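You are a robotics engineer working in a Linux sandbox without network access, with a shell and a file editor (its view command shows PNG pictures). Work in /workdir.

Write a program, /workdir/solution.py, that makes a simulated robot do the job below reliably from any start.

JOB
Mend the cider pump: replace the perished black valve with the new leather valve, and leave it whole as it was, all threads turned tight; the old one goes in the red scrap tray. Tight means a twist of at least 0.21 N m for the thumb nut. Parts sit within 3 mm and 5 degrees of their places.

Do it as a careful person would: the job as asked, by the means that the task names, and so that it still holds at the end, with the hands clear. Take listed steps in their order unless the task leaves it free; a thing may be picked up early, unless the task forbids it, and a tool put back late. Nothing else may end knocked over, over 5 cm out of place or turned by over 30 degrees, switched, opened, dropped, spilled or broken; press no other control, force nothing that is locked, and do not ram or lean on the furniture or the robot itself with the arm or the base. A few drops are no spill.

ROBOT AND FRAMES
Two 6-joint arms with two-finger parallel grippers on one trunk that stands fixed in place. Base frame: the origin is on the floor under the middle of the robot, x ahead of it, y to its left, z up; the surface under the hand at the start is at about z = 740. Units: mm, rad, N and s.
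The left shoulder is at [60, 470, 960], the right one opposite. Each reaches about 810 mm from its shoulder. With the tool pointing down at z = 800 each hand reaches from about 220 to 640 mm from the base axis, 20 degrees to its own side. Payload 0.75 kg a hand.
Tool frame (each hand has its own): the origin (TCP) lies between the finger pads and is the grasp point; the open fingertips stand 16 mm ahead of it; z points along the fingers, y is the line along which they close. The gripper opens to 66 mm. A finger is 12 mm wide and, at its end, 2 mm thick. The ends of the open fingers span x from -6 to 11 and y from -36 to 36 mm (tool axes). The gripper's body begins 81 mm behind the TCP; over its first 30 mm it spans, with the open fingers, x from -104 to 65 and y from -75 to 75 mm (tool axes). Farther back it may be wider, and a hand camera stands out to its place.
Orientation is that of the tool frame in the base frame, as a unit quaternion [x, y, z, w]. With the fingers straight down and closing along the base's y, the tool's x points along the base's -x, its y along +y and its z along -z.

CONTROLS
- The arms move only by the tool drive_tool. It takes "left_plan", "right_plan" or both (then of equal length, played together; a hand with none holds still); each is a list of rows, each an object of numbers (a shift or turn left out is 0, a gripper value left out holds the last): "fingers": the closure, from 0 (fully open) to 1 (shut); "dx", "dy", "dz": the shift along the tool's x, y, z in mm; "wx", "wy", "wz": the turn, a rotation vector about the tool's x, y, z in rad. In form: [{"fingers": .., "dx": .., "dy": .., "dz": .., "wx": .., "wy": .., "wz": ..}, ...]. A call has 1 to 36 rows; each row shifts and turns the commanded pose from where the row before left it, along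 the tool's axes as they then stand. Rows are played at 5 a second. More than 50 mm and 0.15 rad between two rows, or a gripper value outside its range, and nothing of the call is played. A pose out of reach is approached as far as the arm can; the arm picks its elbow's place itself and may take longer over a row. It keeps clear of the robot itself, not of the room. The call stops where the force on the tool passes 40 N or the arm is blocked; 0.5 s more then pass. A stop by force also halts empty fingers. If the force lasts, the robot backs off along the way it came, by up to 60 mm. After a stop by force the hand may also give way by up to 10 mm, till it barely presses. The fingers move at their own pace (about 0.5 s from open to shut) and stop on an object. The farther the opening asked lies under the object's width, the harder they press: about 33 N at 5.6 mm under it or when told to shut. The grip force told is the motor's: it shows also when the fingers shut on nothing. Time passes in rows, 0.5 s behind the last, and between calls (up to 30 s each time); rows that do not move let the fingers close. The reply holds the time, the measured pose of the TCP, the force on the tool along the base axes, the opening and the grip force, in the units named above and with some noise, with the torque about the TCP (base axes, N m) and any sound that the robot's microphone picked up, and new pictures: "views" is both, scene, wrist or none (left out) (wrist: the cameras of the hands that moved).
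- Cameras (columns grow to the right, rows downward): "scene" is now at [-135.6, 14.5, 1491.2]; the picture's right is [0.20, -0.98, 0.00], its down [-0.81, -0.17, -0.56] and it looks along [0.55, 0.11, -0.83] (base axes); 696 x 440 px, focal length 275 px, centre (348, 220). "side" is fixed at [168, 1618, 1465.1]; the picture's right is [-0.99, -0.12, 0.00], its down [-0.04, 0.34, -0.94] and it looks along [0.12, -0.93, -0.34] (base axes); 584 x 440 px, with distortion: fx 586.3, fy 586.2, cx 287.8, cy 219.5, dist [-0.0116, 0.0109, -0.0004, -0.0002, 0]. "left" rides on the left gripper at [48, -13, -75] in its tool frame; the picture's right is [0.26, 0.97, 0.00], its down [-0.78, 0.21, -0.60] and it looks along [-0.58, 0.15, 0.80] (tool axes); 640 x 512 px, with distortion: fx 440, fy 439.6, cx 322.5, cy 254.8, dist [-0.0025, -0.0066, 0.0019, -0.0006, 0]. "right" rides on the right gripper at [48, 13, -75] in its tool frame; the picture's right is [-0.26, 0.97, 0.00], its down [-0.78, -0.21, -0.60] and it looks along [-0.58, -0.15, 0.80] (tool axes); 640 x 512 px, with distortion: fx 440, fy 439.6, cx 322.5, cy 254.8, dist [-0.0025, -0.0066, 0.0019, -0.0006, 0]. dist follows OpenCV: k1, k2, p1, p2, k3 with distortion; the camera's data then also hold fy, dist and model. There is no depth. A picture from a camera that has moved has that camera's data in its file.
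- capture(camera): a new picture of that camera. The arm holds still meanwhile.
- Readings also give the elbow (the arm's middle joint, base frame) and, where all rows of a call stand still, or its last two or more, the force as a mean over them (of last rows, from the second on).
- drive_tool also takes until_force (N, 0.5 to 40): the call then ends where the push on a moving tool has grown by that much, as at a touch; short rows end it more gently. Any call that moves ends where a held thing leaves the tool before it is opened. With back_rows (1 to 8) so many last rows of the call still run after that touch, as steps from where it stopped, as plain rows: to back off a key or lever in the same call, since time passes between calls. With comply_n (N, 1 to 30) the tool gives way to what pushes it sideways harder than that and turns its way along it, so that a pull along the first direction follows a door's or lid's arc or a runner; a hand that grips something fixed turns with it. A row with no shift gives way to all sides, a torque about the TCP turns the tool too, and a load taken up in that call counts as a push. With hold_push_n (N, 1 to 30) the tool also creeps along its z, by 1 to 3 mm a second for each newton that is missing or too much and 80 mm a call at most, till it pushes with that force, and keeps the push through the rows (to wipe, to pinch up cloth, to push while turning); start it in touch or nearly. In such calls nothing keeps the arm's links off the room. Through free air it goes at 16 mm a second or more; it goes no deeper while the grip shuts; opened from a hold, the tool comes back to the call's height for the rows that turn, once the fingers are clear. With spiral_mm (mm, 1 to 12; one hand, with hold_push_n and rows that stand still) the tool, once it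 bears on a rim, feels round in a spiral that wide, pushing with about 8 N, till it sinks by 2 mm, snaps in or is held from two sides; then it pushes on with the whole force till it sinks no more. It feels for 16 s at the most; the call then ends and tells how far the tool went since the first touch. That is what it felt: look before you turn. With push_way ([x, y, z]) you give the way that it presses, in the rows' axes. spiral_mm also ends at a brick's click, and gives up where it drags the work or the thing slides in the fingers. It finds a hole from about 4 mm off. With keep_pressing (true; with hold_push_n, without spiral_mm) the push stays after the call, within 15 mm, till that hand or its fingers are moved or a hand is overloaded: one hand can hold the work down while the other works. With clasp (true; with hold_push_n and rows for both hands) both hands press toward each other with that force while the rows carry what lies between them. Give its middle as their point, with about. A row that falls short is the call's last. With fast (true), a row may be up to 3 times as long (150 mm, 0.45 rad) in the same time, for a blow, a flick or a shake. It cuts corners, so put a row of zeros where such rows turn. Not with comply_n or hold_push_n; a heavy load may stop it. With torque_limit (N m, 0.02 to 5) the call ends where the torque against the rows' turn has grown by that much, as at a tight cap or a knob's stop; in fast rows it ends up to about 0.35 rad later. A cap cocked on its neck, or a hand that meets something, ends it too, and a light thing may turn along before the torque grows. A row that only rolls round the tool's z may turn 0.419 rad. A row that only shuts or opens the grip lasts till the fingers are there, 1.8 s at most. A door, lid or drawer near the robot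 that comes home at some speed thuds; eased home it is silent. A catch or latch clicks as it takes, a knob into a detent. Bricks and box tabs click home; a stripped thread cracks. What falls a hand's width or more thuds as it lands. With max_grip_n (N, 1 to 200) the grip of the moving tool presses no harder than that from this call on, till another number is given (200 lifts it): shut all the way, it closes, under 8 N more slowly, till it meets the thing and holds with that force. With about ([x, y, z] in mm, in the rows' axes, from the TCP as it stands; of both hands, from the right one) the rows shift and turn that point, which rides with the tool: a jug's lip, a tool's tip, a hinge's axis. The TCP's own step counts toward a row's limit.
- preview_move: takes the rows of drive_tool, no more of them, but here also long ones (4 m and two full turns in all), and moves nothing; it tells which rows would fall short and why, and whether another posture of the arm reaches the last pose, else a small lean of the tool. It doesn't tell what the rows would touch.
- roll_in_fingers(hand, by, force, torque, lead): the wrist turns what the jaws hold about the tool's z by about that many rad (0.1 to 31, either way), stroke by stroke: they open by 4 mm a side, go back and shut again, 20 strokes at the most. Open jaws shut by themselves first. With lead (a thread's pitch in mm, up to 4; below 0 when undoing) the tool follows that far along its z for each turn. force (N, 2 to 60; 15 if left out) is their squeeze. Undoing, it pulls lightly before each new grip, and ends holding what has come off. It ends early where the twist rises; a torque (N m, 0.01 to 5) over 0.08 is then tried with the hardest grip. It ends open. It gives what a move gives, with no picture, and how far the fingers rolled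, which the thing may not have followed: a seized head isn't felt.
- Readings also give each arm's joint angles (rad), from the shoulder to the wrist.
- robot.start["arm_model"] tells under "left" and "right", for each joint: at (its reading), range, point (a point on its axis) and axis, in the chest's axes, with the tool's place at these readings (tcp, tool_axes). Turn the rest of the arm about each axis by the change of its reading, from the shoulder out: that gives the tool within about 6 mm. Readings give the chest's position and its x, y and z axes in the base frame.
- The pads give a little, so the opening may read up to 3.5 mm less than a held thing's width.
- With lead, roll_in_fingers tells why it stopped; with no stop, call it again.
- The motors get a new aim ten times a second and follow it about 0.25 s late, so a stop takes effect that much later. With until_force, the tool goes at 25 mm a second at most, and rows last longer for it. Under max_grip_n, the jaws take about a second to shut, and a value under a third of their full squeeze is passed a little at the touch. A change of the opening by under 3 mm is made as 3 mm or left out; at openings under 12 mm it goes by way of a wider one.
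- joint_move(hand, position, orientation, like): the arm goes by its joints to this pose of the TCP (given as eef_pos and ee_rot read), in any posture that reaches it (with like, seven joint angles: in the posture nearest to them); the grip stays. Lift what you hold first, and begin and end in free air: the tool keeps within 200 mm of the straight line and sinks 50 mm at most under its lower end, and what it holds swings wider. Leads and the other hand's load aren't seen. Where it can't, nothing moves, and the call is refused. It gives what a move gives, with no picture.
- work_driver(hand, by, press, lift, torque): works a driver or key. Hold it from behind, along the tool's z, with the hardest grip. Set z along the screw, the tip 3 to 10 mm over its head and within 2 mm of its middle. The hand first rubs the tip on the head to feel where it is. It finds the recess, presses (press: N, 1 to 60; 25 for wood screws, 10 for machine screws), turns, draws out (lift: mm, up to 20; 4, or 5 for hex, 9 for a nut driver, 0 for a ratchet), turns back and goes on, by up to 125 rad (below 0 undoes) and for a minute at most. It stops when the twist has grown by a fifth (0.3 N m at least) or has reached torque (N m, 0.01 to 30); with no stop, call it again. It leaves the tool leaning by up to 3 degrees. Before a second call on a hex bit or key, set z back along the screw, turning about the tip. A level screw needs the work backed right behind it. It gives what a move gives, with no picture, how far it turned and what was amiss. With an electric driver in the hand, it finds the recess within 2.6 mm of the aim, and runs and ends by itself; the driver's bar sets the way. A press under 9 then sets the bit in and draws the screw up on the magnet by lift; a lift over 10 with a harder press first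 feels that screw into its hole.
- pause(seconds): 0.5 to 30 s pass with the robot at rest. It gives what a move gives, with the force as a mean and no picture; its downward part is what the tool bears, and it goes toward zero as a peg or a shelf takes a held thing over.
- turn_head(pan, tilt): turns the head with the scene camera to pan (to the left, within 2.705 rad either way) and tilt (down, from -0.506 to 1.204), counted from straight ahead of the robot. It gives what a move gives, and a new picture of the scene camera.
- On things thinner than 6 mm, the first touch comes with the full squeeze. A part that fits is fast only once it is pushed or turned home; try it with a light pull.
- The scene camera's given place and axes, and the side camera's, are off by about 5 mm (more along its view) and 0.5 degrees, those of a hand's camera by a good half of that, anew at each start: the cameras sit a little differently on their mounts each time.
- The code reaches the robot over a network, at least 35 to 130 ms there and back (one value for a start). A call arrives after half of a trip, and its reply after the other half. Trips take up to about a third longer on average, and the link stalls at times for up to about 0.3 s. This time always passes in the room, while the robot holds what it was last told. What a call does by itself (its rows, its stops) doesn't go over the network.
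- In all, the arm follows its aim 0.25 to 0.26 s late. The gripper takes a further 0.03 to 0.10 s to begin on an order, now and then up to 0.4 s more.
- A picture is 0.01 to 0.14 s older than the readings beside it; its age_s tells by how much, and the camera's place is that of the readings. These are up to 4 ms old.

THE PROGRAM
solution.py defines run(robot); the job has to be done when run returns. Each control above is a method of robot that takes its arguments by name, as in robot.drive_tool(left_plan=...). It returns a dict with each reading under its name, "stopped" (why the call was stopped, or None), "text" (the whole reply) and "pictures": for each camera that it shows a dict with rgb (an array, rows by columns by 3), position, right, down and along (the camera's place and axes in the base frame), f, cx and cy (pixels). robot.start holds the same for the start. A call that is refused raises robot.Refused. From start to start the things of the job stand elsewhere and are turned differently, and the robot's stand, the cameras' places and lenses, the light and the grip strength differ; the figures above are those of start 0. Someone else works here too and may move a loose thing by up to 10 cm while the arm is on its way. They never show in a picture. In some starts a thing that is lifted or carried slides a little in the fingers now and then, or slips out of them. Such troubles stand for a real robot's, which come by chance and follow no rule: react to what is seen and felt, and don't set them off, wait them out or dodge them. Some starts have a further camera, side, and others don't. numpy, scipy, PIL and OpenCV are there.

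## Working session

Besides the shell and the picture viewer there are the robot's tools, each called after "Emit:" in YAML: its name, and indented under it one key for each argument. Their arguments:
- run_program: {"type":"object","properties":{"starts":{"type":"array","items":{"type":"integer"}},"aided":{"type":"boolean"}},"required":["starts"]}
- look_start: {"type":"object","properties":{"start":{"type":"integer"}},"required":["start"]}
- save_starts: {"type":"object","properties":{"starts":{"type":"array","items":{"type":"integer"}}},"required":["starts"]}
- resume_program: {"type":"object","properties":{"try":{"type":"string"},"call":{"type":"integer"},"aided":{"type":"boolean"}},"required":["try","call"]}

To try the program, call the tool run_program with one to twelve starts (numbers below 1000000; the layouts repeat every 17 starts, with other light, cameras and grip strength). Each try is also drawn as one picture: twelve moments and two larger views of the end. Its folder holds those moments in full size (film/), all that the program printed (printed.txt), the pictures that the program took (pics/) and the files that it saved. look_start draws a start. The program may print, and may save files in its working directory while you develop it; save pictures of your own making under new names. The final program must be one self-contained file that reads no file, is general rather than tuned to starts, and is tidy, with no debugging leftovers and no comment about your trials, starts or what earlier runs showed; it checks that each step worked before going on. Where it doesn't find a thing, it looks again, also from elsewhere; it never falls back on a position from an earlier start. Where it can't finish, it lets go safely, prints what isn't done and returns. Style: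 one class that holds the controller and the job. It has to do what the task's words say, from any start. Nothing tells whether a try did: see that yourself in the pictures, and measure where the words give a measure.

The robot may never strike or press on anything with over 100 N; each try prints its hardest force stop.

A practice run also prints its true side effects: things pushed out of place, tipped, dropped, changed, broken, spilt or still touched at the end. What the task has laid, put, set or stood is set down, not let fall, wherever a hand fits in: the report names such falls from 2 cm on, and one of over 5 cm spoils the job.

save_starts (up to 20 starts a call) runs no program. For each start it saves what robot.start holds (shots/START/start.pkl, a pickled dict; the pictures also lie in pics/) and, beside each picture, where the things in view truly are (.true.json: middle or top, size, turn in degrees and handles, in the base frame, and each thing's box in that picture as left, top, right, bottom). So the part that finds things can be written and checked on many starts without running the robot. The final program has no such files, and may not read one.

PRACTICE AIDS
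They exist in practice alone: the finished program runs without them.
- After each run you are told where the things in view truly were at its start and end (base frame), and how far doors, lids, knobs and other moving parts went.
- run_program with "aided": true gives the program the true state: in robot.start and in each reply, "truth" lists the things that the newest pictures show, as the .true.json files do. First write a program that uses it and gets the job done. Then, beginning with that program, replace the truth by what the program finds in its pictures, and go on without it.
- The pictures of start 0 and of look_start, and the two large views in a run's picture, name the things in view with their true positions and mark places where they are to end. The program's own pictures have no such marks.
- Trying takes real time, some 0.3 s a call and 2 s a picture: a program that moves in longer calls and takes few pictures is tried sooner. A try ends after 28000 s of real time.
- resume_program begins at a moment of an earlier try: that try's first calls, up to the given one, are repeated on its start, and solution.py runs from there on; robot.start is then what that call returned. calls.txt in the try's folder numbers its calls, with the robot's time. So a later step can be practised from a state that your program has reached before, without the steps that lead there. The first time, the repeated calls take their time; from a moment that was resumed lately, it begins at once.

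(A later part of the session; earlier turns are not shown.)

```bash
cd /workdir && cat src/d_view.py src/b_solid.py
```

```text
# ---------------------------------------------------------------- pictures

def make_view(picture, pose):
    """An undistorted picture whose camera stands at the pose (axes: right, down, along)."""
    focal = np.array([picture['f'], picture.get('fy', picture['f'])], float)
    centre = np.array([picture['cx'], picture['cy']], float)
    rgb = np.ascontiguousarray(picture['rgb'][..., :3])
    if picture.get('dist') is not None:
        lens = np.array([[focal[0], 0, centre[0]], [0, focal[1], centre[1]], [0, 0, 1]])
        rgb = cv2.undistort(rgb, lens, np.array(picture['dist'], float))
    tone = cv2.GaussianBlur(16 * np.sqrt(rgb.astype(np.float32)), (0, 0), 0.7)
    free = np.zeros(rgb.shape[:2], bool)
    free[5:-5, 5:-5] = True
    return Record(rgb=rgb, tone=tone, focal=focal, centre=centre, pose=pose, free=free, clues=None)


def camera_pose(picture):
    axes = np.column_stack([picture['right'], picture['down'], picture['along']])
    return frame(picture['position'], Rotation.from_matrix(axes).as_matrix())


def project(view, points):
    seen = apply(inverse(view.pose), points)
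    return seen[..., :2] / np.maximum(seen[..., 2:], 1.0) * view.focal + view.centre


def rays_of(view, pixels):
    flat = (np.asarray(pixels, float) - view.centre) / view.focal
    return np.concatenate([flat, np.ones(flat.shape[:-1] + (1,))], -1) @ view.pose[:3, :3].T


def on_level(view, pixels, z):
    rays, eye = rays_of(view, pixels), view.pose[:3, 3]
    return eye + rays * (z - eye[2]) / np.minimum(rays[..., 2:], -1e-3)


def pick(image, pixels):
    column = np.clip(np.rint(pixels[..., 0]).astype(int), 0, image.shape[1] - 1)
    row = np.clip(np.rint(pixels[..., 1]).astype(int), 0, image.shape[0] - 1)
    return image[row, column]


def image_normals(view, points, tangents):
    pixels = project(view, points)
    along = unit(project(view, points + 0.1 * tangents) - pixels)
    return pixels, np.column_stack([along[:, 1], -along[:, 0]])


def profiles(image, pixels, normals, offsets):
    """The picture's values along each normal, averaged a little across it."""
    total = 0
    for side in (-1.5, 0.0, 1.5):
        at = (pixels + side * normals[:, ::-1] * (1, -1))[:, None] + offsets[None, :, None] * normals[:, None]
        at = at.astype(np.float32)
        total = total + cv2.remap(image, at[..., 0], at[..., 1], cv2.INTER_LINEAR,
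                                  borderMode=cv2.BORDER_REPLICATE)
    return total / 3


def best_peak(strength, score, offsets):
    """For each row the offset, between samples, of the peak of strength with the best score."""
    peak = (strength[:, 1:-1] >= strength[:, 2:]) & (strength[:, 1:-1] > strength[:, :-2])
    score = score[:, 1:-1] * peak
    rows, at = np.arange(len(score)), score.argmax(1) + 1
    a, b, c = strength[rows, at - 1], strength[rows, at], strength[rows, at + 1]
    shift = np.clip(0.5 * (a - c) / (a - 2 * b + c - 1e-6), -1, 1) * (offsets[1] - offsets[0])
    return offsets[at] + shift, b * (score.max(1) > 0)


# ---------------------------------------------------------------- the fingers, as the hand camera sees them

FINGER_BACK, FINGER_TIP_BACK = (-26.15, 6.65, -50.0), (-2.07, -0.07, 16.34)
FINGER_TIP_FRONT, FINGER_FRONT = (8.14, 0.02, 16.52), (17.05, 22.3, -30.0)
FINGER_TIP_OUTER = (8.14, 1.38, 16.06)
FINGER_ROOT = [(22, 7, -42), (22, 60, -42), (-26, 7, -50), (-26, 60, -50), (20, 7, -64), (20, 60, -64)]


def finger_points(points, width, side):
    return (np.array(points, float) + (0, width / 2, 0)) * (1, side, 1)


def calibrate(picture, mount, width):
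    """The hand camera's pose in the tool frame, from the straight edges of the open fingers."""
    points, tangents = [], []
    for side in (-1, 1):
        corner = FINGER_TIP_OUTER if side * mount[1, 3] > 0 else FINGER_TIP_FRONT
        for ends, span in (((FINGER_BACK, FINGER_TIP_BACK), (0.1, 0.95, 30)),
                           ((FINGER_TIP_BACK, FINGER_TIP_FRONT), (0.2, 0.8, 12)),
                           ((corner, FINGER_FRONT), (0.06, 0.7, 25))):
            a, b = finger_points(ends, width, side)
            points.append(a + np.linspace(*span)[:, None] * (b - a))
            tangents.append(np.tile(unit(b - a) * side, (span[2], 1)))
    points, tangents = np.vstack(points), np.vstack(tangents)
    view = make_view(picture, mount)
    bright = cv2.GaussianBlur(view.rgb.astype(np.float32), (0, 0), 0.8).max(2)
    spread = np.array([3, 3, 3, 0.004, 0.004, 0.004])
    step = np.zeros(6)
    for reach in (45, 30, 20, 12, 6, 3):
        view.pose = nudged(mount, step, mount[:3, 3])
        pixels, normals = image_normals(view, points, tangents)
        offsets = np.arange(-reach - 4, reach + 4.1, 0.5)
        values = profiles(bright, pixels, normals, offsets)
        rise = values[:, 8:-4] - values[:, 4:-8]
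        shift, strength = best_peak(rise, rise * (values[:, :-12] < 70), offsets[6:-6])
        good = (strength > 15) & pick(view.free, pixels)
        found = pixels + shift[:, None] * normals

        def misfit(trial):
            view.pose = nudged(mount, trial, mount[:3, 3])
            return np.r_[((project(view, points) - found) * normals).sum(1)[good], trial / spread]

        step = least_squares(misfit, step, loss='cauchy', f_scale=max(1, reach / 5), x_scale=spread).x
    return nudged(mount, step, mount[:3, 3]), np.sum(np.abs(misfit(step)[:-6]) < 1.2) / len(points)


def mask_fingers(view, mount, width):
    """Marks the fingers' share of a hand camera's picture as not free."""
    tool_view = Record(pose=mount, focal=view.focal, centre=view.centre)
    mask = np.zeros(view.free.shape, np.uint8)
    blade = [FINGER_BACK, FINGER_TIP_BACK, FINGER_TIP_FRONT, FINGER_TIP_OUTER, FINGER_FRONT, (-29, 7.4, -58),
             (20, 29, -45), (18, 7, -58)]
    for side in (-1, 1):
        for piece in (blade, FINGER_ROOT):
            corners = project(tool_view, finger_points(piece, width, side))
            cv2.fillConvexPoly(mask, cv2.convexHull(np.rint(corners).astype(np.int32)), 1)
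    view.free &= cv2.dilate(mask, np.ones((9, 9), np.uint8)) == 0


# ---------------------------------------------------------------- fitting a part's outline to a picture

def visible_outline(view, solids, pose, others, pixel_spacing):
    eye = view.pose[:3, 3]
    middle = apply(pose, middle_of(solids))
    spacing = pixel_spacing * np.linalg.norm(middle - eye) / view.focal[0]
    points, tangents = outline(solids, apply(inverse(pose), eye), spacing)
    keep = pick(view.free, project(view, apply(pose, points)))
    points, tangents = points[keep], tangents[keep]
    rays = apply(pose, points) - eye
    depth, _ = cast([(solids, pose)] + list(others), eye, rays)
    keep = (1 - depth) * np.linalg.norm(rays, axis=1) < 0.8
    return points[keep], tangents[keep]


def firmness(aside, up, tilt, yaw):
    """The weight of a guess from which a pose may stray by so much."""
    return np.diag(np.array([aside, aside, up, tilt, tilt, yaw]) ** -2.0)


def refine(view, solids, pose, guess, prior, others, reaches):
    """Draws the outline onto the picture's edges; prior is the weight of the guess."""
    middle = middle_of(solids)
    result = Record(pose=pose, quality=0.0, count=0, weight=prior)
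    for reach in reaches:
        points, tangents = visible_outline(view, solids, pose, others, 5.0)
        if len(points) < 15:
            return Record(pose=pose, quality=0.0, count=0, weight=result.weight)
        pixels, normals = image_normals(view, apply(pose, points), tangents @ pose[:3, :3].T)
        offsets = np.arange(-reach - 1.5, reach + 1.6, 0.5)
        values = profiles(view.tone, pixels, normals, offsets)
        rise = np.linalg.norm(values[:, 2:] - values[:, :-2], axis=2)
        offsets = offsets[1:-1]
        shift, strength = best_peak(rise, np.minimum(rise, 25) * np.exp(-(offsets / reach) ** 2), offsets)
        found, trust = pixels + shift[:, None] * normals, np.clip((strength - 3) / 9, 0, 1)
        for _ in range(3):
            spots, pivot = apply(pose, points), apply(pose, middle)
            here = project(view, spots)
            error = ((found - here) * normals).sum(1)
            slope = np.column_stack([((project(view, spots + 0.01 * axis) - here) * normals).sum(1) / 0.01
                                     for axis in np.eye(3)])
            slope = np.hstack([slope, np.cross(spots - pivot, slope)])
            share = 0.25 * trust / (1 + (error / max(0.8, reach / 3)) ** 2)
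            weight = slope.T @ (slope * share[:, None]) + prior
            pull = slope.T @ (share * error) - prior @ gap(guess, pose, middle)
            pose = nudged(pose, np.linalg.solve(weight, pull), pivot)
        near = np.abs(error) < np.maximum(1.5, 0.55 * view.focal[0] / apply(inverse(view.pose), spots)[:, 2])
        result = Record(pose=pose, quality=float(np.mean(trust * near)), count=len(points), weight=weight)
    return result


# For each stuff that has a colour of its own: log(green / red), log(blue / green), and how far each may stray.
HUES = {GREEN: (0.25, -0.18, 0.22, 0.2), COPPER: (-0.65, -0.42, 0.25, 0.2), BRASS: (-0.34, -0.66, 0.25, 0.22),
        LEATHER: (-0.3, -0.45, 0.14, 0.1), RED: (-0.9, -0.11, 0.4, 0.2)}
EDGE_WAYS = 8


def clues(view):
    """Maps from 0 to 1 of the edges in each of their ways, followed by one for the colour of each stuff."""
    if view.clues is None:
        soft = cv2.GaussianBlur(view.tone, (0, 0), 1.8)
        across, down = cv2.Sobel(soft, -1, 1, 0) / 40, cv2.Sobel(soft, -1, 0, 1) / 40
        edges = np.stack([np.minimum(np.linalg.norm(across * np.cos(way) + down * np.sin(way), axis=2), 1)
                          for way in np.arange(EDGE_WAYS) * np.pi / EDGE_WAYS], -1)
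        edges = np.maximum(edges - 0.6 * np.roll(edges, EDGE_WAYS // 2, -1), 0)
        rgb = (soft / 16) ** 2 + 6
        u, v = np.log(rgb[..., 1] / rgb[..., 0]), np.log(rgb[..., 2] / rgb[..., 1])
        colours = np.zeros(u.shape + (RUBBER + 1,), np.float32)
        for stuff, (u0, v0, du, dv) in HUES.items():
            colours[..., stuff] = np.clip(2 - 2 * np.hypot((u - u0) / du, (v - v0) / dv), 0, 1)
        colours[..., RUBBER] = np.clip((110 - rgb.max(2)) / 40, 0, 1)
        view.clues = np.where(view.free[..., None], np.dstack([edges, colours]), 0.1).astype(np.float32)
    return view.clues


def probes(view, solids, pose, others):
    """The points at which a part should show edges and colours, with the clue and the share of each."""
    eye = view.pose[:3, 3]
    points, tangents = visible_outline(view, solids, pose, others, 7.0)
    _, normals = image_normals(view, apply(pose, points), tangents @ pose[:3, :3].T)
    ways = np.rint(np.arctan2(normals[:, 1], normals[:, 0]) * EDGE_WAYS / np.pi).astype(int) % EDGE_WAYS
    corners = project(view, apply(pose, skin(solids, 40)))
    low, high = np.maximum(corners.min(0), 0), np.minimum(corners.max(0), view.rgb.shape[1::-1])
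    pixels = np.stack(np.meshgrid(*np.linspace(low, high, 24).T), -1).reshape(-1, 2)
    rays = rays_of(view, pixels[pick(view.free, pixels)])
    depth, stuff = cast([(solids, pose)], eye, rays)
    keep = (depth < cast(others, eye, rays)[0]) & np.isin(stuff, [*HUES, RUBBER])
    shares = np.r_[np.full(len(ways), 1 / max(len(ways), 1)), np.full(keep.sum(), 0.6 / max(keep.sum(), 1))]
    return (np.vstack([apply(pose, points), eye + rays[keep] * depth[keep, None]]),
            np.r_[ways, EDGE_WAYS + stuff[keep]], shares)


def agreement(view, pixels, layers, shares):
    maps = clues(view)
    columns = np.clip(np.rint(pixels[..., 0]).astype(int), 0, maps.shape[1] - 1)
    rows = np.clip(np.rint(pixels[..., 1]).astype(int), 0, maps.shape[0] - 1)
    return maps[rows, columns, layers] @ shares


def scan(view, solids, yaws, count):
    """The poses on the table at which a standing part best explains the picture, best first."""
    clues(view)
    whole = Record(**{**vars(view), 'free': np.ones((1, 1), bool)})
    size = np.ptp(skin(solids, 40)[:, 0])
    pitch, found = 50 + size / 2, []
    for x in np.arange(BENCH[0][0] + pitch / 2, BENCH[0][1] + pitch / 2, pitch):
        for y in np.arange(BENCH[1][0] + pitch / 2, BENCH[1][1] + pitch / 2, pitch):
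            depth = apply(inverse(view.pose), (x, y, TABLE))[2]
            beside = np.abs(project(view, (x, y, TABLE)) - view.centre) - view.centre
            if not 60 < depth < 750 or beside.max() * depth / view.focal[0] > pitch / 2:
                continue
            steps = np.linspace(-pitch / 2, pitch / 2, min(41, int(pitch / max(size / 30, depth / 180)) + 2))
            shifts = np.stack(np.meshgrid(steps, steps, [0.0]), -1).reshape(-1, 1, 3)
            for yaw in yaws:
                points, layers, shares = probes(whole, solids, standing(x, y, TABLE, yaw), ())
                score = agreement(view, project(view, points + shifts), layers, shares)
                found.append((score.max(), frame(shifts[score.argmax(), 0]) @ standing(x, y, TABLE, yaw)))
    return [pose for _, pose in sorted(found, key=lambda item: -item[0])[:count]]


def likely_shifts(view, solids, pose, others, reach, count):
    """The shifts in the picture, up to reach pixels, at which the part meets most clues."""
    points, layers, shares = probes(view, solids, pose, others)
    if len(points) < 10:
        return []
    pixels, steps = project(view, points), np.arange(-(reach // 3), reach // 3 + 1) * 3.0
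    shifts = np.stack(np.meshgrid(steps, steps), -1)
    score = agreement(view, pixels + shifts[:, :, None], layers, shares)
    peaks = np.argwhere(score >= cv2.dilate(score, np.ones((5, 5), np.uint8)))
    return [shifts[row, column] for row, column in peaks[np.argsort(-score[tuple(peaks.T)])[:count]]]


def fit(view, solids, guess, prior, others=(), reach=0, tries=3):
    """The pose of a part near the guess, searched up to reach pixels away, and how well it fits."""
    starts = [guess]
    middle = apply(guess, middle_of(solids))
    depth = apply(inverse(view.pose), middle)[2]
    for shift in likely_shifts(view, solids, guess, others, reach, tries) if reach else []:
        starts.append(frame(view.pose[:3, :2] @ (shift * depth / view.focal)) @ guess)
    rough = [refine(view, solids, start, guess, prior, others, (10, 8, 6, 4)) for start in starts]
    most = max(1, max(result.count for result in rough))
    strays = [gap(guess, result.pose, middle_of(solids)) for result in rough]
    best = rough[np.argmax([result.quality * np.sqrt(result.count / most) * np.exp(-stray @ prior @ stray / 50)
                            for result, stray in zip(rough, strays)])]
    best = refine(view, solids, best.pose, guess, prior, others, (5, 4, 3, 2.5))
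    points, layers, _ = probes(view, solids, best.pose, others)
    coloured = layers >= EDGE_WAYS
    best.colour = agreement(view, project(view, points), layers, coloured / coloured.sum()) if coloured.any() else 1.0
    return best


# ---------------------------------------------------------------- solids and their outlines

def round_solid(stuff, radius, low, high, x=0.0, y=0.0, top=None, bore=0.0, rims='lh'):
    """An upright cylinder, cone or tube; rims names those of its low and high rims that show."""
    return Record(stuff=stuff, place=frame((x, y, low)), half=None, radius=radius, bore=bore,
                  top=radius if top is None else top, length=high - low, rims=rims)


def pipe(stuff, radius, start, end, rims=''):
    way = np.subtract(end, start)
    return Record(stuff=stuff, place=frame(start, aligning(UP, way)), half=None, radius=radius,
                  bore=0.0, top=radius, length=np.linalg.norm(way), rims=rims)


def block(stuff, length, width, low, high, x=0.0, y=0.0, rims='lhs'):
    """A box; rims names those of its low, high and side edges that show."""
    return Record(stuff=stuff, place=frame((x, y, (low + high) / 2)),
                  half=np.array([length, width, high - low]) / 2, rims=rims)


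def placed(solids, pose):
    return [Record(**{**vars(solid), 'place': pose @ solid.place}) for solid in solids]


def middle_of(solids):
    return np.mean([solid.place[:3, 3] for solid in solids], 0)


def entry(solid, origin, rays):
    """Where each ray origin + t * ray enters the solid (t; inf where it misses)."""
    back = inverse(solid.place)
    o, d = apply(back, origin), rays @ back[:3, :3].T + 1e-9
    if solid.half is not None:
        a, b = (-solid.half - o) / d, (solid.half - o) / d
        near, far = np.minimum(a, b).max(1), np.maximum(a, b).min(1)
        return np.where((near < far) & (near > 0), near, np.inf)

    def crossing(radius, slope):
        r = radius + slope * o[2]
        qa = d[:, 0] ** 2 + d[:, 1] ** 2 - (slope * d[:, 2]) ** 2
        qb = o[0] * d[:, 0] + o[1] * d[:, 1] - slope * r * d[:, 2]
        square = qb ** 2 - qa * (o[0] ** 2 + o[1] ** 2 - r ** 2)
        root = np.sqrt(np.where(square > 0, square, np.nan))
        return (-qb - root) / qa, (-qb + root) / qa

    slope = (solid.top - solid.radius) / solid.length
    a, b = -o[2] / d[:, 2], (solid.length - o[2]) / d[:, 2]
    near, far = np.minimum(a, b), np.maximum(a, b)
    at = o + near[:, None] * d
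    across = np.hypot(at[:, 0], at[:, 1])
    first = np.where((across <= solid.radius + slope * at[:, 2]) & (across >= solid.bore), near, np.inf)
    walls = [crossing(solid.radius, slope)[0]] + ([crossing(solid.bore, 0.0)[1]] if solid.bore else [])
    for wall in walls:
        first = np.where((wall > near) & (wall < far) & (wall < first), wall, first)
    return np.where(first > 0, first, np.inf)


def cast(scene, origin, rays):
    """The nearest hit of each ray among (solids, pose) pairs, and the stuff that it is made of."""
    depth, stuff = np.full(len(rays), np.inf), np.zeros(len(rays), int)
    for solids, pose in scene:
        back = inverse(pose)
        o, d = apply(back, origin), rays @ back[:3, :3].T
        for solid in solids:
            t = entry(solid, o, d)
            stuff = np.where(t < depth, solid.stuff, stuff)
            depth = np.minimum(t, depth)
    return depth, stuff


def outline(solids, eye, spacing):
    """Points and tangents along the rims, edges and silhouettes of solids as seen from the eye."""
    points, tangents = [], []
    for solid in solids:
        lines, rings = [], []
        if solid.half is not None:
            for axis in range(3):
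                for signs in ((1, 1), (1, -1), (-1, 1), (-1, -1)):
                    corner = np.roll((1,) + signs, axis) * solid.half
                    if ('s' if axis == 2 else 'h' if corner[2] > 0 else 'l') in solid.rims:
                        lines.append((corner, corner * np.roll((-1, 1, 1), axis)))
        else:
            o = apply(inverse(solid.place), eye)
            slope = (solid.top - solid.radius) / solid.length
            cosine = (solid.radius + slope * o[2]) / (np.hypot(o[0], o[1]) + 1e-9)
            if abs(cosine) < 1:
                for side in (-1, 1):
                    out = level(heading(o) + side * np.arccos(cosine))
                    lines.append((out * solid.radius, out * solid.top + UP * solid.length))
            if 'l' in solid.rims:
                rings.append((solid.radius, 0.0))
            if 'h' in solid.rims:
                rings.append((solid.top, solid.length))
            if solid.bore and 'b' in solid.rims:
                rings.append((solid.bore, solid.length))
        local = [np.zeros((0, 6))]
        for a, b in lines:
            count = int(round(np.linalg.norm(b - a) / spacing))
            along = (np.arange(count)[:, None] + 0.5) / max(count, 1)
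            local.append(np.hstack([a + along * (b - a), np.tile(unit(b - a), (count, 1))]))
        for radius, z in rings:
            angle = np.linspace(0, 2 * np.pi, max(10, int(2 * np.pi * radius / spacing)), endpoint=False)
            c, s = np.cos(angle), np.sin(angle)
            local.append(np.column_stack([radius * c, radius * s, z + 0 * c, -s, c, 0 * c]))
        local = np.vstack(local)
        points.append(apply(solid.place, local[:, :3]))
        tangents.append(local[:, 3:] @ solid.place[:3, :3].T)
    return np.vstack(points), np.vstack(tangents)


def distance(solids, pose, points):
    """How far each point lies outside the solids."""
    local, least = apply(inverse(pose), points), np.full(len(points), np.inf)
    for solid in solids:
        at = (local - solid.place[:3, 3]) @ solid.place[:3, :3]
        if solid.half is not None:
            beyond = np.abs(at) - solid.half
        else:
            across = np.hypot(at[:, 0], at[:, 1])
            radius = solid.radius + (solid.top - solid.radius) * np.clip(at[:, 2] / solid.length, 0, 1)
            beyond = np.column_stack([np.maximum(across - radius, (solid.bore or -np.inf) - across),
                                      np.abs(at[:, 2] - solid.length / 2) - solid.length / 2])
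        least = np.minimum(least, np.linalg.norm(np.maximum(beyond, 0), axis=1) + np.minimum(beyond.max(1), 0))
    return least


def skin(solids, spacing):
    """Points all over the faces of the solids."""
    found = []
    for solid in solids:
        if solid.half is not None:
            grid = np.stack(np.meshgrid(*[np.linspace(-half, half, int(2 * half / spacing) + 2)
                                          for half in solid.half]), -1).reshape(-1, 3)
            local = grid[(np.abs(grid) >= solid.half).any(1)]
        else:
            rings = [(solid.radius + (solid.top - solid.radius) * share, solid.length * share)
                     for share in np.linspace(0, 1, int(solid.length / spacing) + 2)]
            rings += [(radius, z) for outer, z in ((solid.radius, 0), (solid.top, solid.length))
                      for radius in np.arange(outer - spacing, solid.bore, -spacing)]
            local = np.array([level(angle) * radius + UP * z for radius, z in rings
                              for angle in np.linspace(0, 2 * np.pi, int(6.3 * radius / spacing) + 3)[1:]])
        found.append(apply(solid.place, local))
    return np.vstack(found)
```

```bash
cd /workdir && cat src/e_arm.py src/f_body.py src/z_run.py mock.py rep.py; ls runs | tail -20; nproc
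```

```text
# ---------------------------------------------------------------- the arms

DOWN = np.diag([-1.0, 1.0, -1.0])
MOVING = [0, 1, 3, 4, 5, 6]


def aimed(way, lean):
    """The tool's axes when it leans from straight down toward the heading way, the jaws closing level."""
    return turn(UP * way) @ turn((0, -lean, 0)) @ DOWN


def make_arm(model, chest):
    """The six moving joints of an arm, as they stand at the model's readings, in the base frame."""
    points = apply(chest, np.array(model['point'])[MOVING])
    return Record(at=np.array(model['at'])[MOVING], limits=np.array(model['range'])[MOVING], points=points,
                  axes=unit(np.array(model['axis'])[MOVING] @ chest[:3, :3].T), shoulder=points[1],
                  tool=chest @ frame(model['tcp'], Rotation.from_matrix(np.array(model['tool_axes']).T).as_matrix()))


def forward(arm, joints):
    """The tool's pose, the joints' points, and how the TCP shifts and the tool turns with each joint."""
    total, points, axes = np.eye(4), [], []
    turns = Rotation.from_rotvec(arm.axes * (joints - arm.at)[:, None]).as_matrix()
    for point, axis, rotation in zip(arm.points, arm.axes, turns):
        points.append(apply(total, point))
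        axes.append(total[:3, :3] @ axis)
        total = total @ frame(point - rotation @ point, rotation)
    tool = total @ arm.tool
    return tool, np.array(points), np.hstack([np.cross(axes, tool[:3, 3] - points), axes]).T


def angle_about(axis, a, b):
    return np.arctan2(axis @ np.cross(a, b), a @ b - (a @ axis) * (b @ axis))


def solve(arm, pose):
    """The joints for a pose, elbow up and wrist bent forward; None if it is out of reach."""
    shoulder, elbow, wrist = arm.points[1], arm.points[2], arm.points[4]
    goal = apply(pose @ inverse(arm.tool), wrist) - shoulder
    upper, fore = elbow - shoulder, wrist - elbow
    cosine = (goal @ goal - upper @ upper - fore @ fore) / (2 * np.linalg.norm(upper) * np.linalg.norm(fore))
    if abs(cosine) >= 1:
        return None
    change = np.zeros(6)
    change[2] = np.arccos(cosine) - angle_about(arm.axes[2], upper, fore)
    change[0] = angle_about(arm.axes[0], wrist - shoulder, goal)
    change[1] = angle_about(arm.axes[1], upper + turn(arm.axes[2] * change[2]) @ fore,
                            turn(-arm.axes[0] * change[0]) @ goal)
    rest = (turn(arm.axes[0] * change[0]) @ turn(arm.axes[1] * (change[1] + change[2]))).T
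    rest = rest @ pose[:3, :3] @ arm.tool[:3, :3].T
    along, pointing = unit(fore), arm.tool[:3, 2]
    change[4] = np.arccos(np.clip(along @ rest @ pointing, -1, 1)) - angle_about(arm.axes[4], along, pointing)
    change[3] = angle_about(arm.axes[3], pointing, rest @ pointing)
    rest = (turn(arm.axes[3] * change[3]) @ turn(arm.axes[4] * change[4])).T @ rest
    change[5] = angle_about(arm.axes[5], arm.tool[:3, 0], rest @ arm.tool[:3, 0])
    return wrap(arm.at + change)


def ease(arm, joints):
    """How far (rad) the joints are from their stops, a straight elbow and a straight wrist."""
    if joints is None:
        return -1.0
    return min(np.min(joints - arm.limits[:, 0]), np.min(arm.limits[:, 1] - joints),
               joints[2] - 0.27, joints[4] - 0.2)


# The tool truly lies off its reading by offsets of the joints, of the arm's stand and of the tool's flange.
ERROR_SPREAD = np.r_[[0.007] * 3, [0.035] * 3, [0.003] * 12, [5.0] * 3, [0.01] * 3, [1.5] * 3, [0.006] * 3]
ERROR_REST = np.r_[[0.7] * 3, [0.004] * 3]


def carried(offset):
    """How a small shift and turn of a body at one point shows at another point, offset from it."""
    link = np.eye(6)
    link[:3, 3:] = np.cross(np.eye(3), offset).T
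    return link


def error_terms(arm, joints):
    tool, _, slopes = forward(arm, joints)
    return np.hstack([slopes, slopes * np.sin(joints), slopes * np.cos(joints),
                      carried(tool[:3, 3] - arm.shoulder), np.kron(np.eye(2), tool[:3, :3])])


# A joint trails its aim by a sag, plus its play in the way that it goes, plus a jerk of chance (rad).
# The terms of that lag are, in sixes: an offset of the commanded pose; and for each joint a passing offset,
# its sag per N m of the arm's weight and of a load, its least play, and its further play per N m.
LAG_MEAN = np.ravel([[0] * 6, [0] * 6, (0, 3.2, 1.5, 7, 2, 0), (0, 3, 3.9, 15.4, 9.2, 0), (2.7, 3, 1, 4, 4, 2.5),
                     (0, 1.8, 1.7, 0, 0, 0)]) / 1000
LAG_SPREAD = np.ravel([(4000, 4000, 7000, 14, 14, 10), [2.5] * 6, (0, 0.8, 1, 4, 4, 0), (0, 0.7, 1, 3.3, 2.3, 0),
                       (0.7, 2, 1.5, 1, 1, 0.8), (0, 0.4, 0.5, 0, 0, 0)]) / 1000
JERK = np.array([0.002, 0.003, 0.003, 0.0025, 0.003, 0.003])
JOINT_SETS = np.array([[number >> joint & 1 for joint in range(6)] for number in range(1, 64)], bool)


def torques(arm, joints, pull):
    """What each joint bears of the arm's own weight, and of an upward pull of the hand with that force."""
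    tool, points, slopes = forward(arm, joints)
    elbow, wrist, hand, tip = (np.cross(slopes[3:].T, spot - points)[:, 2] / 1000
                               for spot in (points[2], points[4], apply(tool, UP * -110), tool[:3, 3]))
    return 6.9 * elbow * (np.arange(6) < 2) + 2.9 * wrist + 8.8 * hand, pull * tip


def reserve(arm, joints, pull):
    """How much more torque (N m) the shoulder could give while the hand pulls upward with that force."""
    weight, load = torques(arm, joints, pull)
    return 10.3 - abs(weight[1] + 0.77 * load[1])


def lag_terms(arm, joints, pivot, pull):
    """How the sag and the play of each joint depend on the terms, while the hand pulls upward with that force."""
    tool, _, slopes = forward(arm, joints)
    weight, load = torques(arm, joints, pull)
    offset = np.linalg.solve(slopes, carried(tool[:3, 3] - pivot))
    return (np.hstack([offset, np.eye(6), np.diag(weight), np.diag(load), np.zeros((6, 12))]),
            np.hstack([np.zeros((6, 24)), np.eye(6), np.diag(np.abs(weight + 0.66 * load))]))


def forget(motors, first, kept):
    """Keeps only a share of what is known about six terms of the lag."""
    keep = np.ones(len(LAG_MEAN))
    keep[first:first + 6] = kept
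    motors.lag = LAG_MEAN + keep * (motors.lag - LAG_MEAN)
    motors.doubt = motors.doubt * np.outer(keep, keep) + np.diag((1 - keep ** 2) * LAG_SPREAD ** 2)


def between(poses, step, angle):
    """The poses with so many more between them that no piece is longer than the step and the angle."""
    dense = poses[:1]
    for a, b in zip(poses, poses[1:]):
        shift, twist = b[:3, 3] - a[:3, 3], turn_of(inverse(a) @ b)
        count = int(max(1, np.ceil(np.linalg.norm(shift) / step), np.ceil(np.linalg.norm(twist) / angle)))
        dense += [frame(a[:3, 3] + shift * share, a[:3, :3] @ turn(twist * share))
                  for share in np.arange(1, count + 1) / count]
    return dense


def paced(arm, path, pace):
    """The joint path cut into rows of about pace mm, shorter at both ends."""
    tools = [forward(arm, joints)[0] for joints in path]
    lengths = [max(np.linalg.norm(b[:3, 3] - a[:3, 3]), min(300, 9 * pace) * np.linalg.norm(turn_of(inverse(a) @ b)))
               for a, b in zip(tools, tools[1:])]
    along = np.cumsum([0] + lengths) + np.arange(len(path)) * 1e-6
    rows = np.arange(int(along[-1] / pace + 2.5))
    marks = np.cumsum(np.minimum(np.minimum(rows + 1, len(rows) - rows), 2.5))
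    return np.column_stack([np.interp(marks / marks[-1] * along[-1], along, column) for column in np.array(path).T])


def rows_through(poses):
    steps = [inverse(a) @ b for a, b in zip(poses, poses[1:])]
    return [dict(zip(('dx', 'dy', 'dz', 'wx', 'wy', 'wz'), map(float, np.r_[step[:3, 3], turn_of(step)])))
            for step in steps]


def best_step(slopes, error):
    """The joint step that best takes out the error, sparing joints since each one that moves also jerks."""
    best = (np.inf, None)
    for chosen in JOINT_SETS:
        step = np.zeros(6)
        part = slopes[:, chosen]
        step[chosen] = np.linalg.solve(part.T @ part + np.eye(chosen.sum()) / 0.05 ** 2, part.T @ error)
        cost = np.sum((slopes @ step - error) ** 2) + np.sum((part * JERK[chosen]) ** 2)
        if cost < best[0]:
            best = (cost, step)
    return best[1]

# ---------------------------------------------------------------- the room that a hand takes up

# Cross sections of a finger along the tool's z: z, least and most x, least and most y beyond the half opening.
FINGER_SECTIONS = np.array([(-76, -21, 21, 0, 24), (-62, -27, 28, 4, 24), (-46, -27, 28, 5, 23),
                            (-20, -15, 19, 3, 14), (0, -8, 13, 1, 6.5), (16.4, -2, 8, 0, 1.5)], float)
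HAND_BOXES = [((-21, -75, -104), (21, 75, -74)), ((-104, -27, -142), (-50, 27, -88)),
              ((-50, -20, -136), (-21, 20, -96)), ((21, -28, -95), (62, 28, -66)),
              ((-32, -32, -160), (45, 32, -104)), ((-32, -32, -222), (32, 32, -160))]


def box(low, high, girth=0.0):
    return Record(stuff=OTHER, place=frame(np.add(low, high) / 2), half=np.abs(np.subtract(high, low)) / 2 + girth)


def finger_section(z):
    return [np.interp(z, FINGER_SECTIONS[:, 0], column) for column in FINGER_SECTIONS.T[1:]]


def finger_skin():
    points = []
    for z in np.linspace(FINGER_SECTIONS[0, 0], FINGER_SECTIONS[-1, 0], 19):
        x0, x1, y0, y1 = finger_section(z)
        points += [(x, y, z) for x in np.linspace(x0, x1, int((x1 - x0) / 6) + 2) for y in (y0, y1)]
        points += [(x, (y0 + y1) / 2, z) for x in (x0, x1)]
    return np.array(points)


HAND_SKIN, FINGER_SKIN = skin([box(low, high) for low, high in HAND_BOXES], 9.0), finger_skin()


def hand_skin(width, tips=True):
    fingers = FINGER_SKIN if tips else FINGER_SKIN[FINGER_SKIN[:, 2] < 3]
    return np.vstack([HAND_SKIN] + [finger_points(fingers, width, side) for side in (-1, 1)])


def limb(arm, joints, width, girth):
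    """The hand and forearm as a thing in the tool's axes, grown by the girth."""
    tool, points, _ = forward(arm, joints)
    solids = [box(low, high, girth) for low, high in HAND_BOXES]
    solids.append(pipe(OTHER, 36 + girth, *apply(inverse(tool), points[[4, 2]])))
    for side, (low, high) in product((-1, 1), ((-76, -40), (-40, -20), (-20, -7), (-7, 5), (5, 16))):
        x0, x1, y0, y1 = finger_section(0.7 * low + 0.3 * high)
        solids.append(box(*finger_points([(x0, y0, low), (x1, y1, high)], width, side), girth))
    return Record(solids=solids, radius=np.inf, top=np.inf)


def room(arm, joints, tool, points, scene):
    """How much room the forearm and the points (tool axes) have, in margins, which grow away from the TCP."""
    elbow, wrist = forward(arm, joints)[1][[2, 4]]
    margins = np.r_[2 + 0.05 * np.linalg.norm(points, axis=1), [12] * 6]
    girths = np.r_[np.zeros(len(points)), [36] * 6]
    points = np.vstack([apply(tool, points), np.linspace(wrist, elbow, 6)])
    least = min(3.0, np.min((points[:, 2] - TABLE - girths) / margins))
    behind = points[:, 0] < 280
    if behind.any():
        least = min(least, np.min((distance(ROBOT, np.eye(4), points[behind]) - girths[behind]) / margins[behind]))
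    for thing, pose in scene:
        away, reach = points - pose[:3, 3], girths + 3 * margins
        near = (np.hypot(away[:, 0], away[:, 1]) < thing.radius + reach) & (away[:, 2] < thing.top + reach)
        if near.any():
            least = min(least, np.min((distance(thing.solids, pose, points[near]) - girths[near]) / margins[near]))
    return least


def turned(hold, angle, upright):
    """The hold turned anticlockwise about the part's axis, or else about the tool's own."""
    return standing(0, 0, 0, angle) @ hold if upright else hold @ standing(0, 0, 0, -angle)


def longest_run(flags):
    """Where the longest run of true flags begins, and how long it is."""
    changes = np.flatnonzero(np.diff(np.r_[0, flags, 0]))
    return max(zip(changes[::2], changes[1::2] - changes[::2]), key=lambda run: run[1], default=(0, 0))


def safest(merits):
    """Of merits all round a circle, the best one among good neighbours."""
    near = sum(np.roll(np.maximum(merits, 0), shift) * (9 - abs(shift)) for shift in range(-8, 9))
    return int(np.argmax(merits + near / 400))


def run(robot):
    PumpMender(robot).mend()
import pickle,json,glob,sys,time
exec(''.join(open(f).read() for f in sorted(glob.glob('/workdir/src/[a-y]_*.py'))))
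np.set_printoptions(suppress=True,linewidth=200,precision=2)
def truth(i):
    S=pickle.load(open(f'/workdir/shots/{i%17}/start.pkl','rb'));T={}
    for f in glob.glob(f'/workdir/shots/{i%17}/pics/*.true.json'):
        for o in json.load(open(f))['things']:
            if 'centre' in o: T[o['name']]=o
    def P(n,z,d): o=T.get(n,d);return standing(o['centre'][0],o['centre'][1],z,np.radians(o['yaw']))
    W={'foot':P('cider pump foot',740,0),'new valve':P('new leather valve',744,dict(centre=(450,380),yaw=0)),'tray':P('red scrap tray',740,dict(centre=(520,-300),yaw=0))}
    if i>=17:
        r=np.random.default_rng(i)
        while 1:
            f=(r.uniform(310,465),r.uniform(-100,120));v=(r.uniform(400,505),r.uniform(200,490));t=(r.uniform(430,590),r.uniform(-380,-100))
            if np.hypot(*np.subtract(f,v))>215 and np.hypot(*np.subtract(f,t))>215: break
        W={'foot':standing(*f,740,r.uniform(-2.3,-.75)),'new valve':standing(*v,744),'tray':standing(*t,740,r.uniform(-.3,.3))}
    return S,W
class Fake:
    class Refused(Exception): pass
    def __init__(s,S): s.start=S;s.now=dict(S);s.now['stopped']=None;s.t=0;s.cmd={};s.q={};s.grip=24
    def drive_tool(s,**k):
        h='left' if 'left_plan' in k else 'right';rows=k[h+'_plan'];assert 1<=len(rows)<=36;s.t+=.65+.2*len(rows);arm=s.m.arms[h]
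        if h not in s.cmd: s.cmd[h]=s.m.read(h);s.q[h]=s.m.joints(h)
        for r in rows:
            d=[r.get(a,0) for a in ('dx','dy','dz','wx','wy','wz')];s.cmd[h]=s.cmd[h]@frame(d[:3],turn(d[3:]))
            a=solve(arm,s.cmd[h]);assert a is not None and a[2]>.2,'short %s'%a
            sag,play=lag_terms(arm,s.q[h],s.m.motors[h].pivot,s.m.load(h));a=a-sag@LAG_MEAN;play=play@LAG_MEAN;s.q[h]=np.clip(s.q[h],a-play,a+play)
            if 'fingers' in r: s.now[h+'_width']=max(66*(1-r['fingers']),s.grip if r['fingers']==1 else 0);s.t+=.3
        T=forward(arm,s.q[h])[0];s.now[h+'_eef_pos']=T[:3,3];s.now[h+'_ee_rot']=Rotation.from_matrix(T[:3,:3]).as_quat();s.now[h+'_joint angles']=np.insert(s.q[h],2,0)
        return dict(s.now)
class M(PumpMender):
    def __init__(s,i):
        S,s.W=truth(i);r=Fake(S);r.m=s;super().__init__(r);s.out=[];s.views=0
    def calibrate_cameras(s):
        for h in SIDES: s.mounts[h]=inverse(s.read(h))@camera_pose(s.now['pictures'][h])
    def view(s,h): s.views+=1;return Record(pose=s.tool(h)@s.mounts[h],focal=np.array([440,440.]),centre=np.array([320,256.]))
    def discover(s,v,n):
        p=project(v,s.W[n][:3,3])
        if not(40<p[0]<600 and 30<p[1]<400): return False
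        s.note(n,'table',s.W[n]);return True
    def sight(s,h,n): s.views+=1
    def match(s,v,n,g,p,r): return Record(pose=g[0],weight=p)
    def vantages(s,h,n):
        r=super().vantages(h,n);s.out.append('eye'+'+'.join('%.1f/%.1f'%(wrap(heading(t[:3,1])-1.57),np.arccos(min(1,-t[2,2]))) for t in r));return r
    def clamp(s,h,n): s.robot.grip=np.mean(PARTS[n].widths);super().clamp(h,n)
    def slide(s,h,g,p,end,stride=5):
        r=super().slide(h,g,p,max(0,end),stride)
        if abs(r-max(0,end))>2: s.out.append('slide!%.0f/%.0f'%(r,end))
        return r
    def comes_away(s,h): return s.holder(NUTS[0]) is None and s.holder(NUTS[1]) is None
    def twist(s,n,k,a,**o): s.robot.grip=26;super().twist(n,k,a,**o);return bool(o) and s.things[n].place[2,3]<=156
    def wring(s,n,k): super().wring(n,k);return .45
    def strokes_for(s,n,rolls=True):
        b=super().strokes_for(n,rolls)
        if len(s.out)<2 or not rolls: s.out.append('%s%s %.1f/%.2f'%('arc' if b.arcs else 'rol',b.hand[0],b.span,b.lean))
        return b
    def take(s,n,g):
        s.out.append('%s:%s%.1f m%.1f'%(n[:3],g.hand[0],np.arccos(min(1,-g.hold[2,2])),g.merit))
        super().take(n,g)
    def release(s,n,p,pl,w):
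        if p=='table': s.out.append('>(%d,%d)'%tuple(pl[:2,3]))
        super().release(n,p,pl,w)
    def recover(s,n): s.out.append('RECOVER %s'%n);super().recover(n)
    def route(s,h,g):
        try: return super().route(h,g)
        except RuntimeError:
            pts,sc=s.outside(h),s.scene(s.group(h))
            print('NOWAY',h,[(T[:3,3],s.joints_for(h,T),round(room(s.arms[h],s.joints(h),T,pts,sc),1)) for T in (s.tool(h),g)],s.group(h));raise
    def travel(s,h,g):
        if V: print('travel',h,g[:3,3],'way %.2f lean %.2f'%(heading(g[:3,1])-1.57,np.arccos(-g[2,2])),s.joints_for(h,g),flush=True)
        super().travel(h,g)
V=0
if __name__=='__main__':
    import traceback
    V='v' in sys.argv
    for i in [int(a) for a in sys.argv[1:] if a!='v']:
        m=M(i);t=time.time()
        try:
            for st in m.steps(): m.persist(*st[1:])
            m.let_go();r='OK'
        except Exception as e:
            r='FAIL %s: %r'%(st[0],e)
            if V or not isinstance(e,RuntimeError): traceback.print_exc()
        print(i,m.W['foot'][:2,3].round(),round(np.degrees(heading(m.W['foot'][:3,0]))),r,'sim %.0f cpu %.0f views %d'%(m.robot.t,time.time()-t,m.views),' '.join(m.out),flush=True)
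def rep(f,a,b):
    f='/workdir/src/'+[n for n in __import__('os').listdir('/workdir/src') if n.startswith(f+'_')][0] if len(f)==1 else f
    s=open(f).read();assert a in s,(f,a);open(f,'w').write(s.replace(a,b))
030_start8
030_start9
031_start9
032_start9
033_start9
034_start9
035_start0
036_start9
037_start0
038_start0
039_start0
040_start0
041_start18
041_start20
041_start22
041_start24
041_start25
041_start26
041_start30
041_start33
2
```

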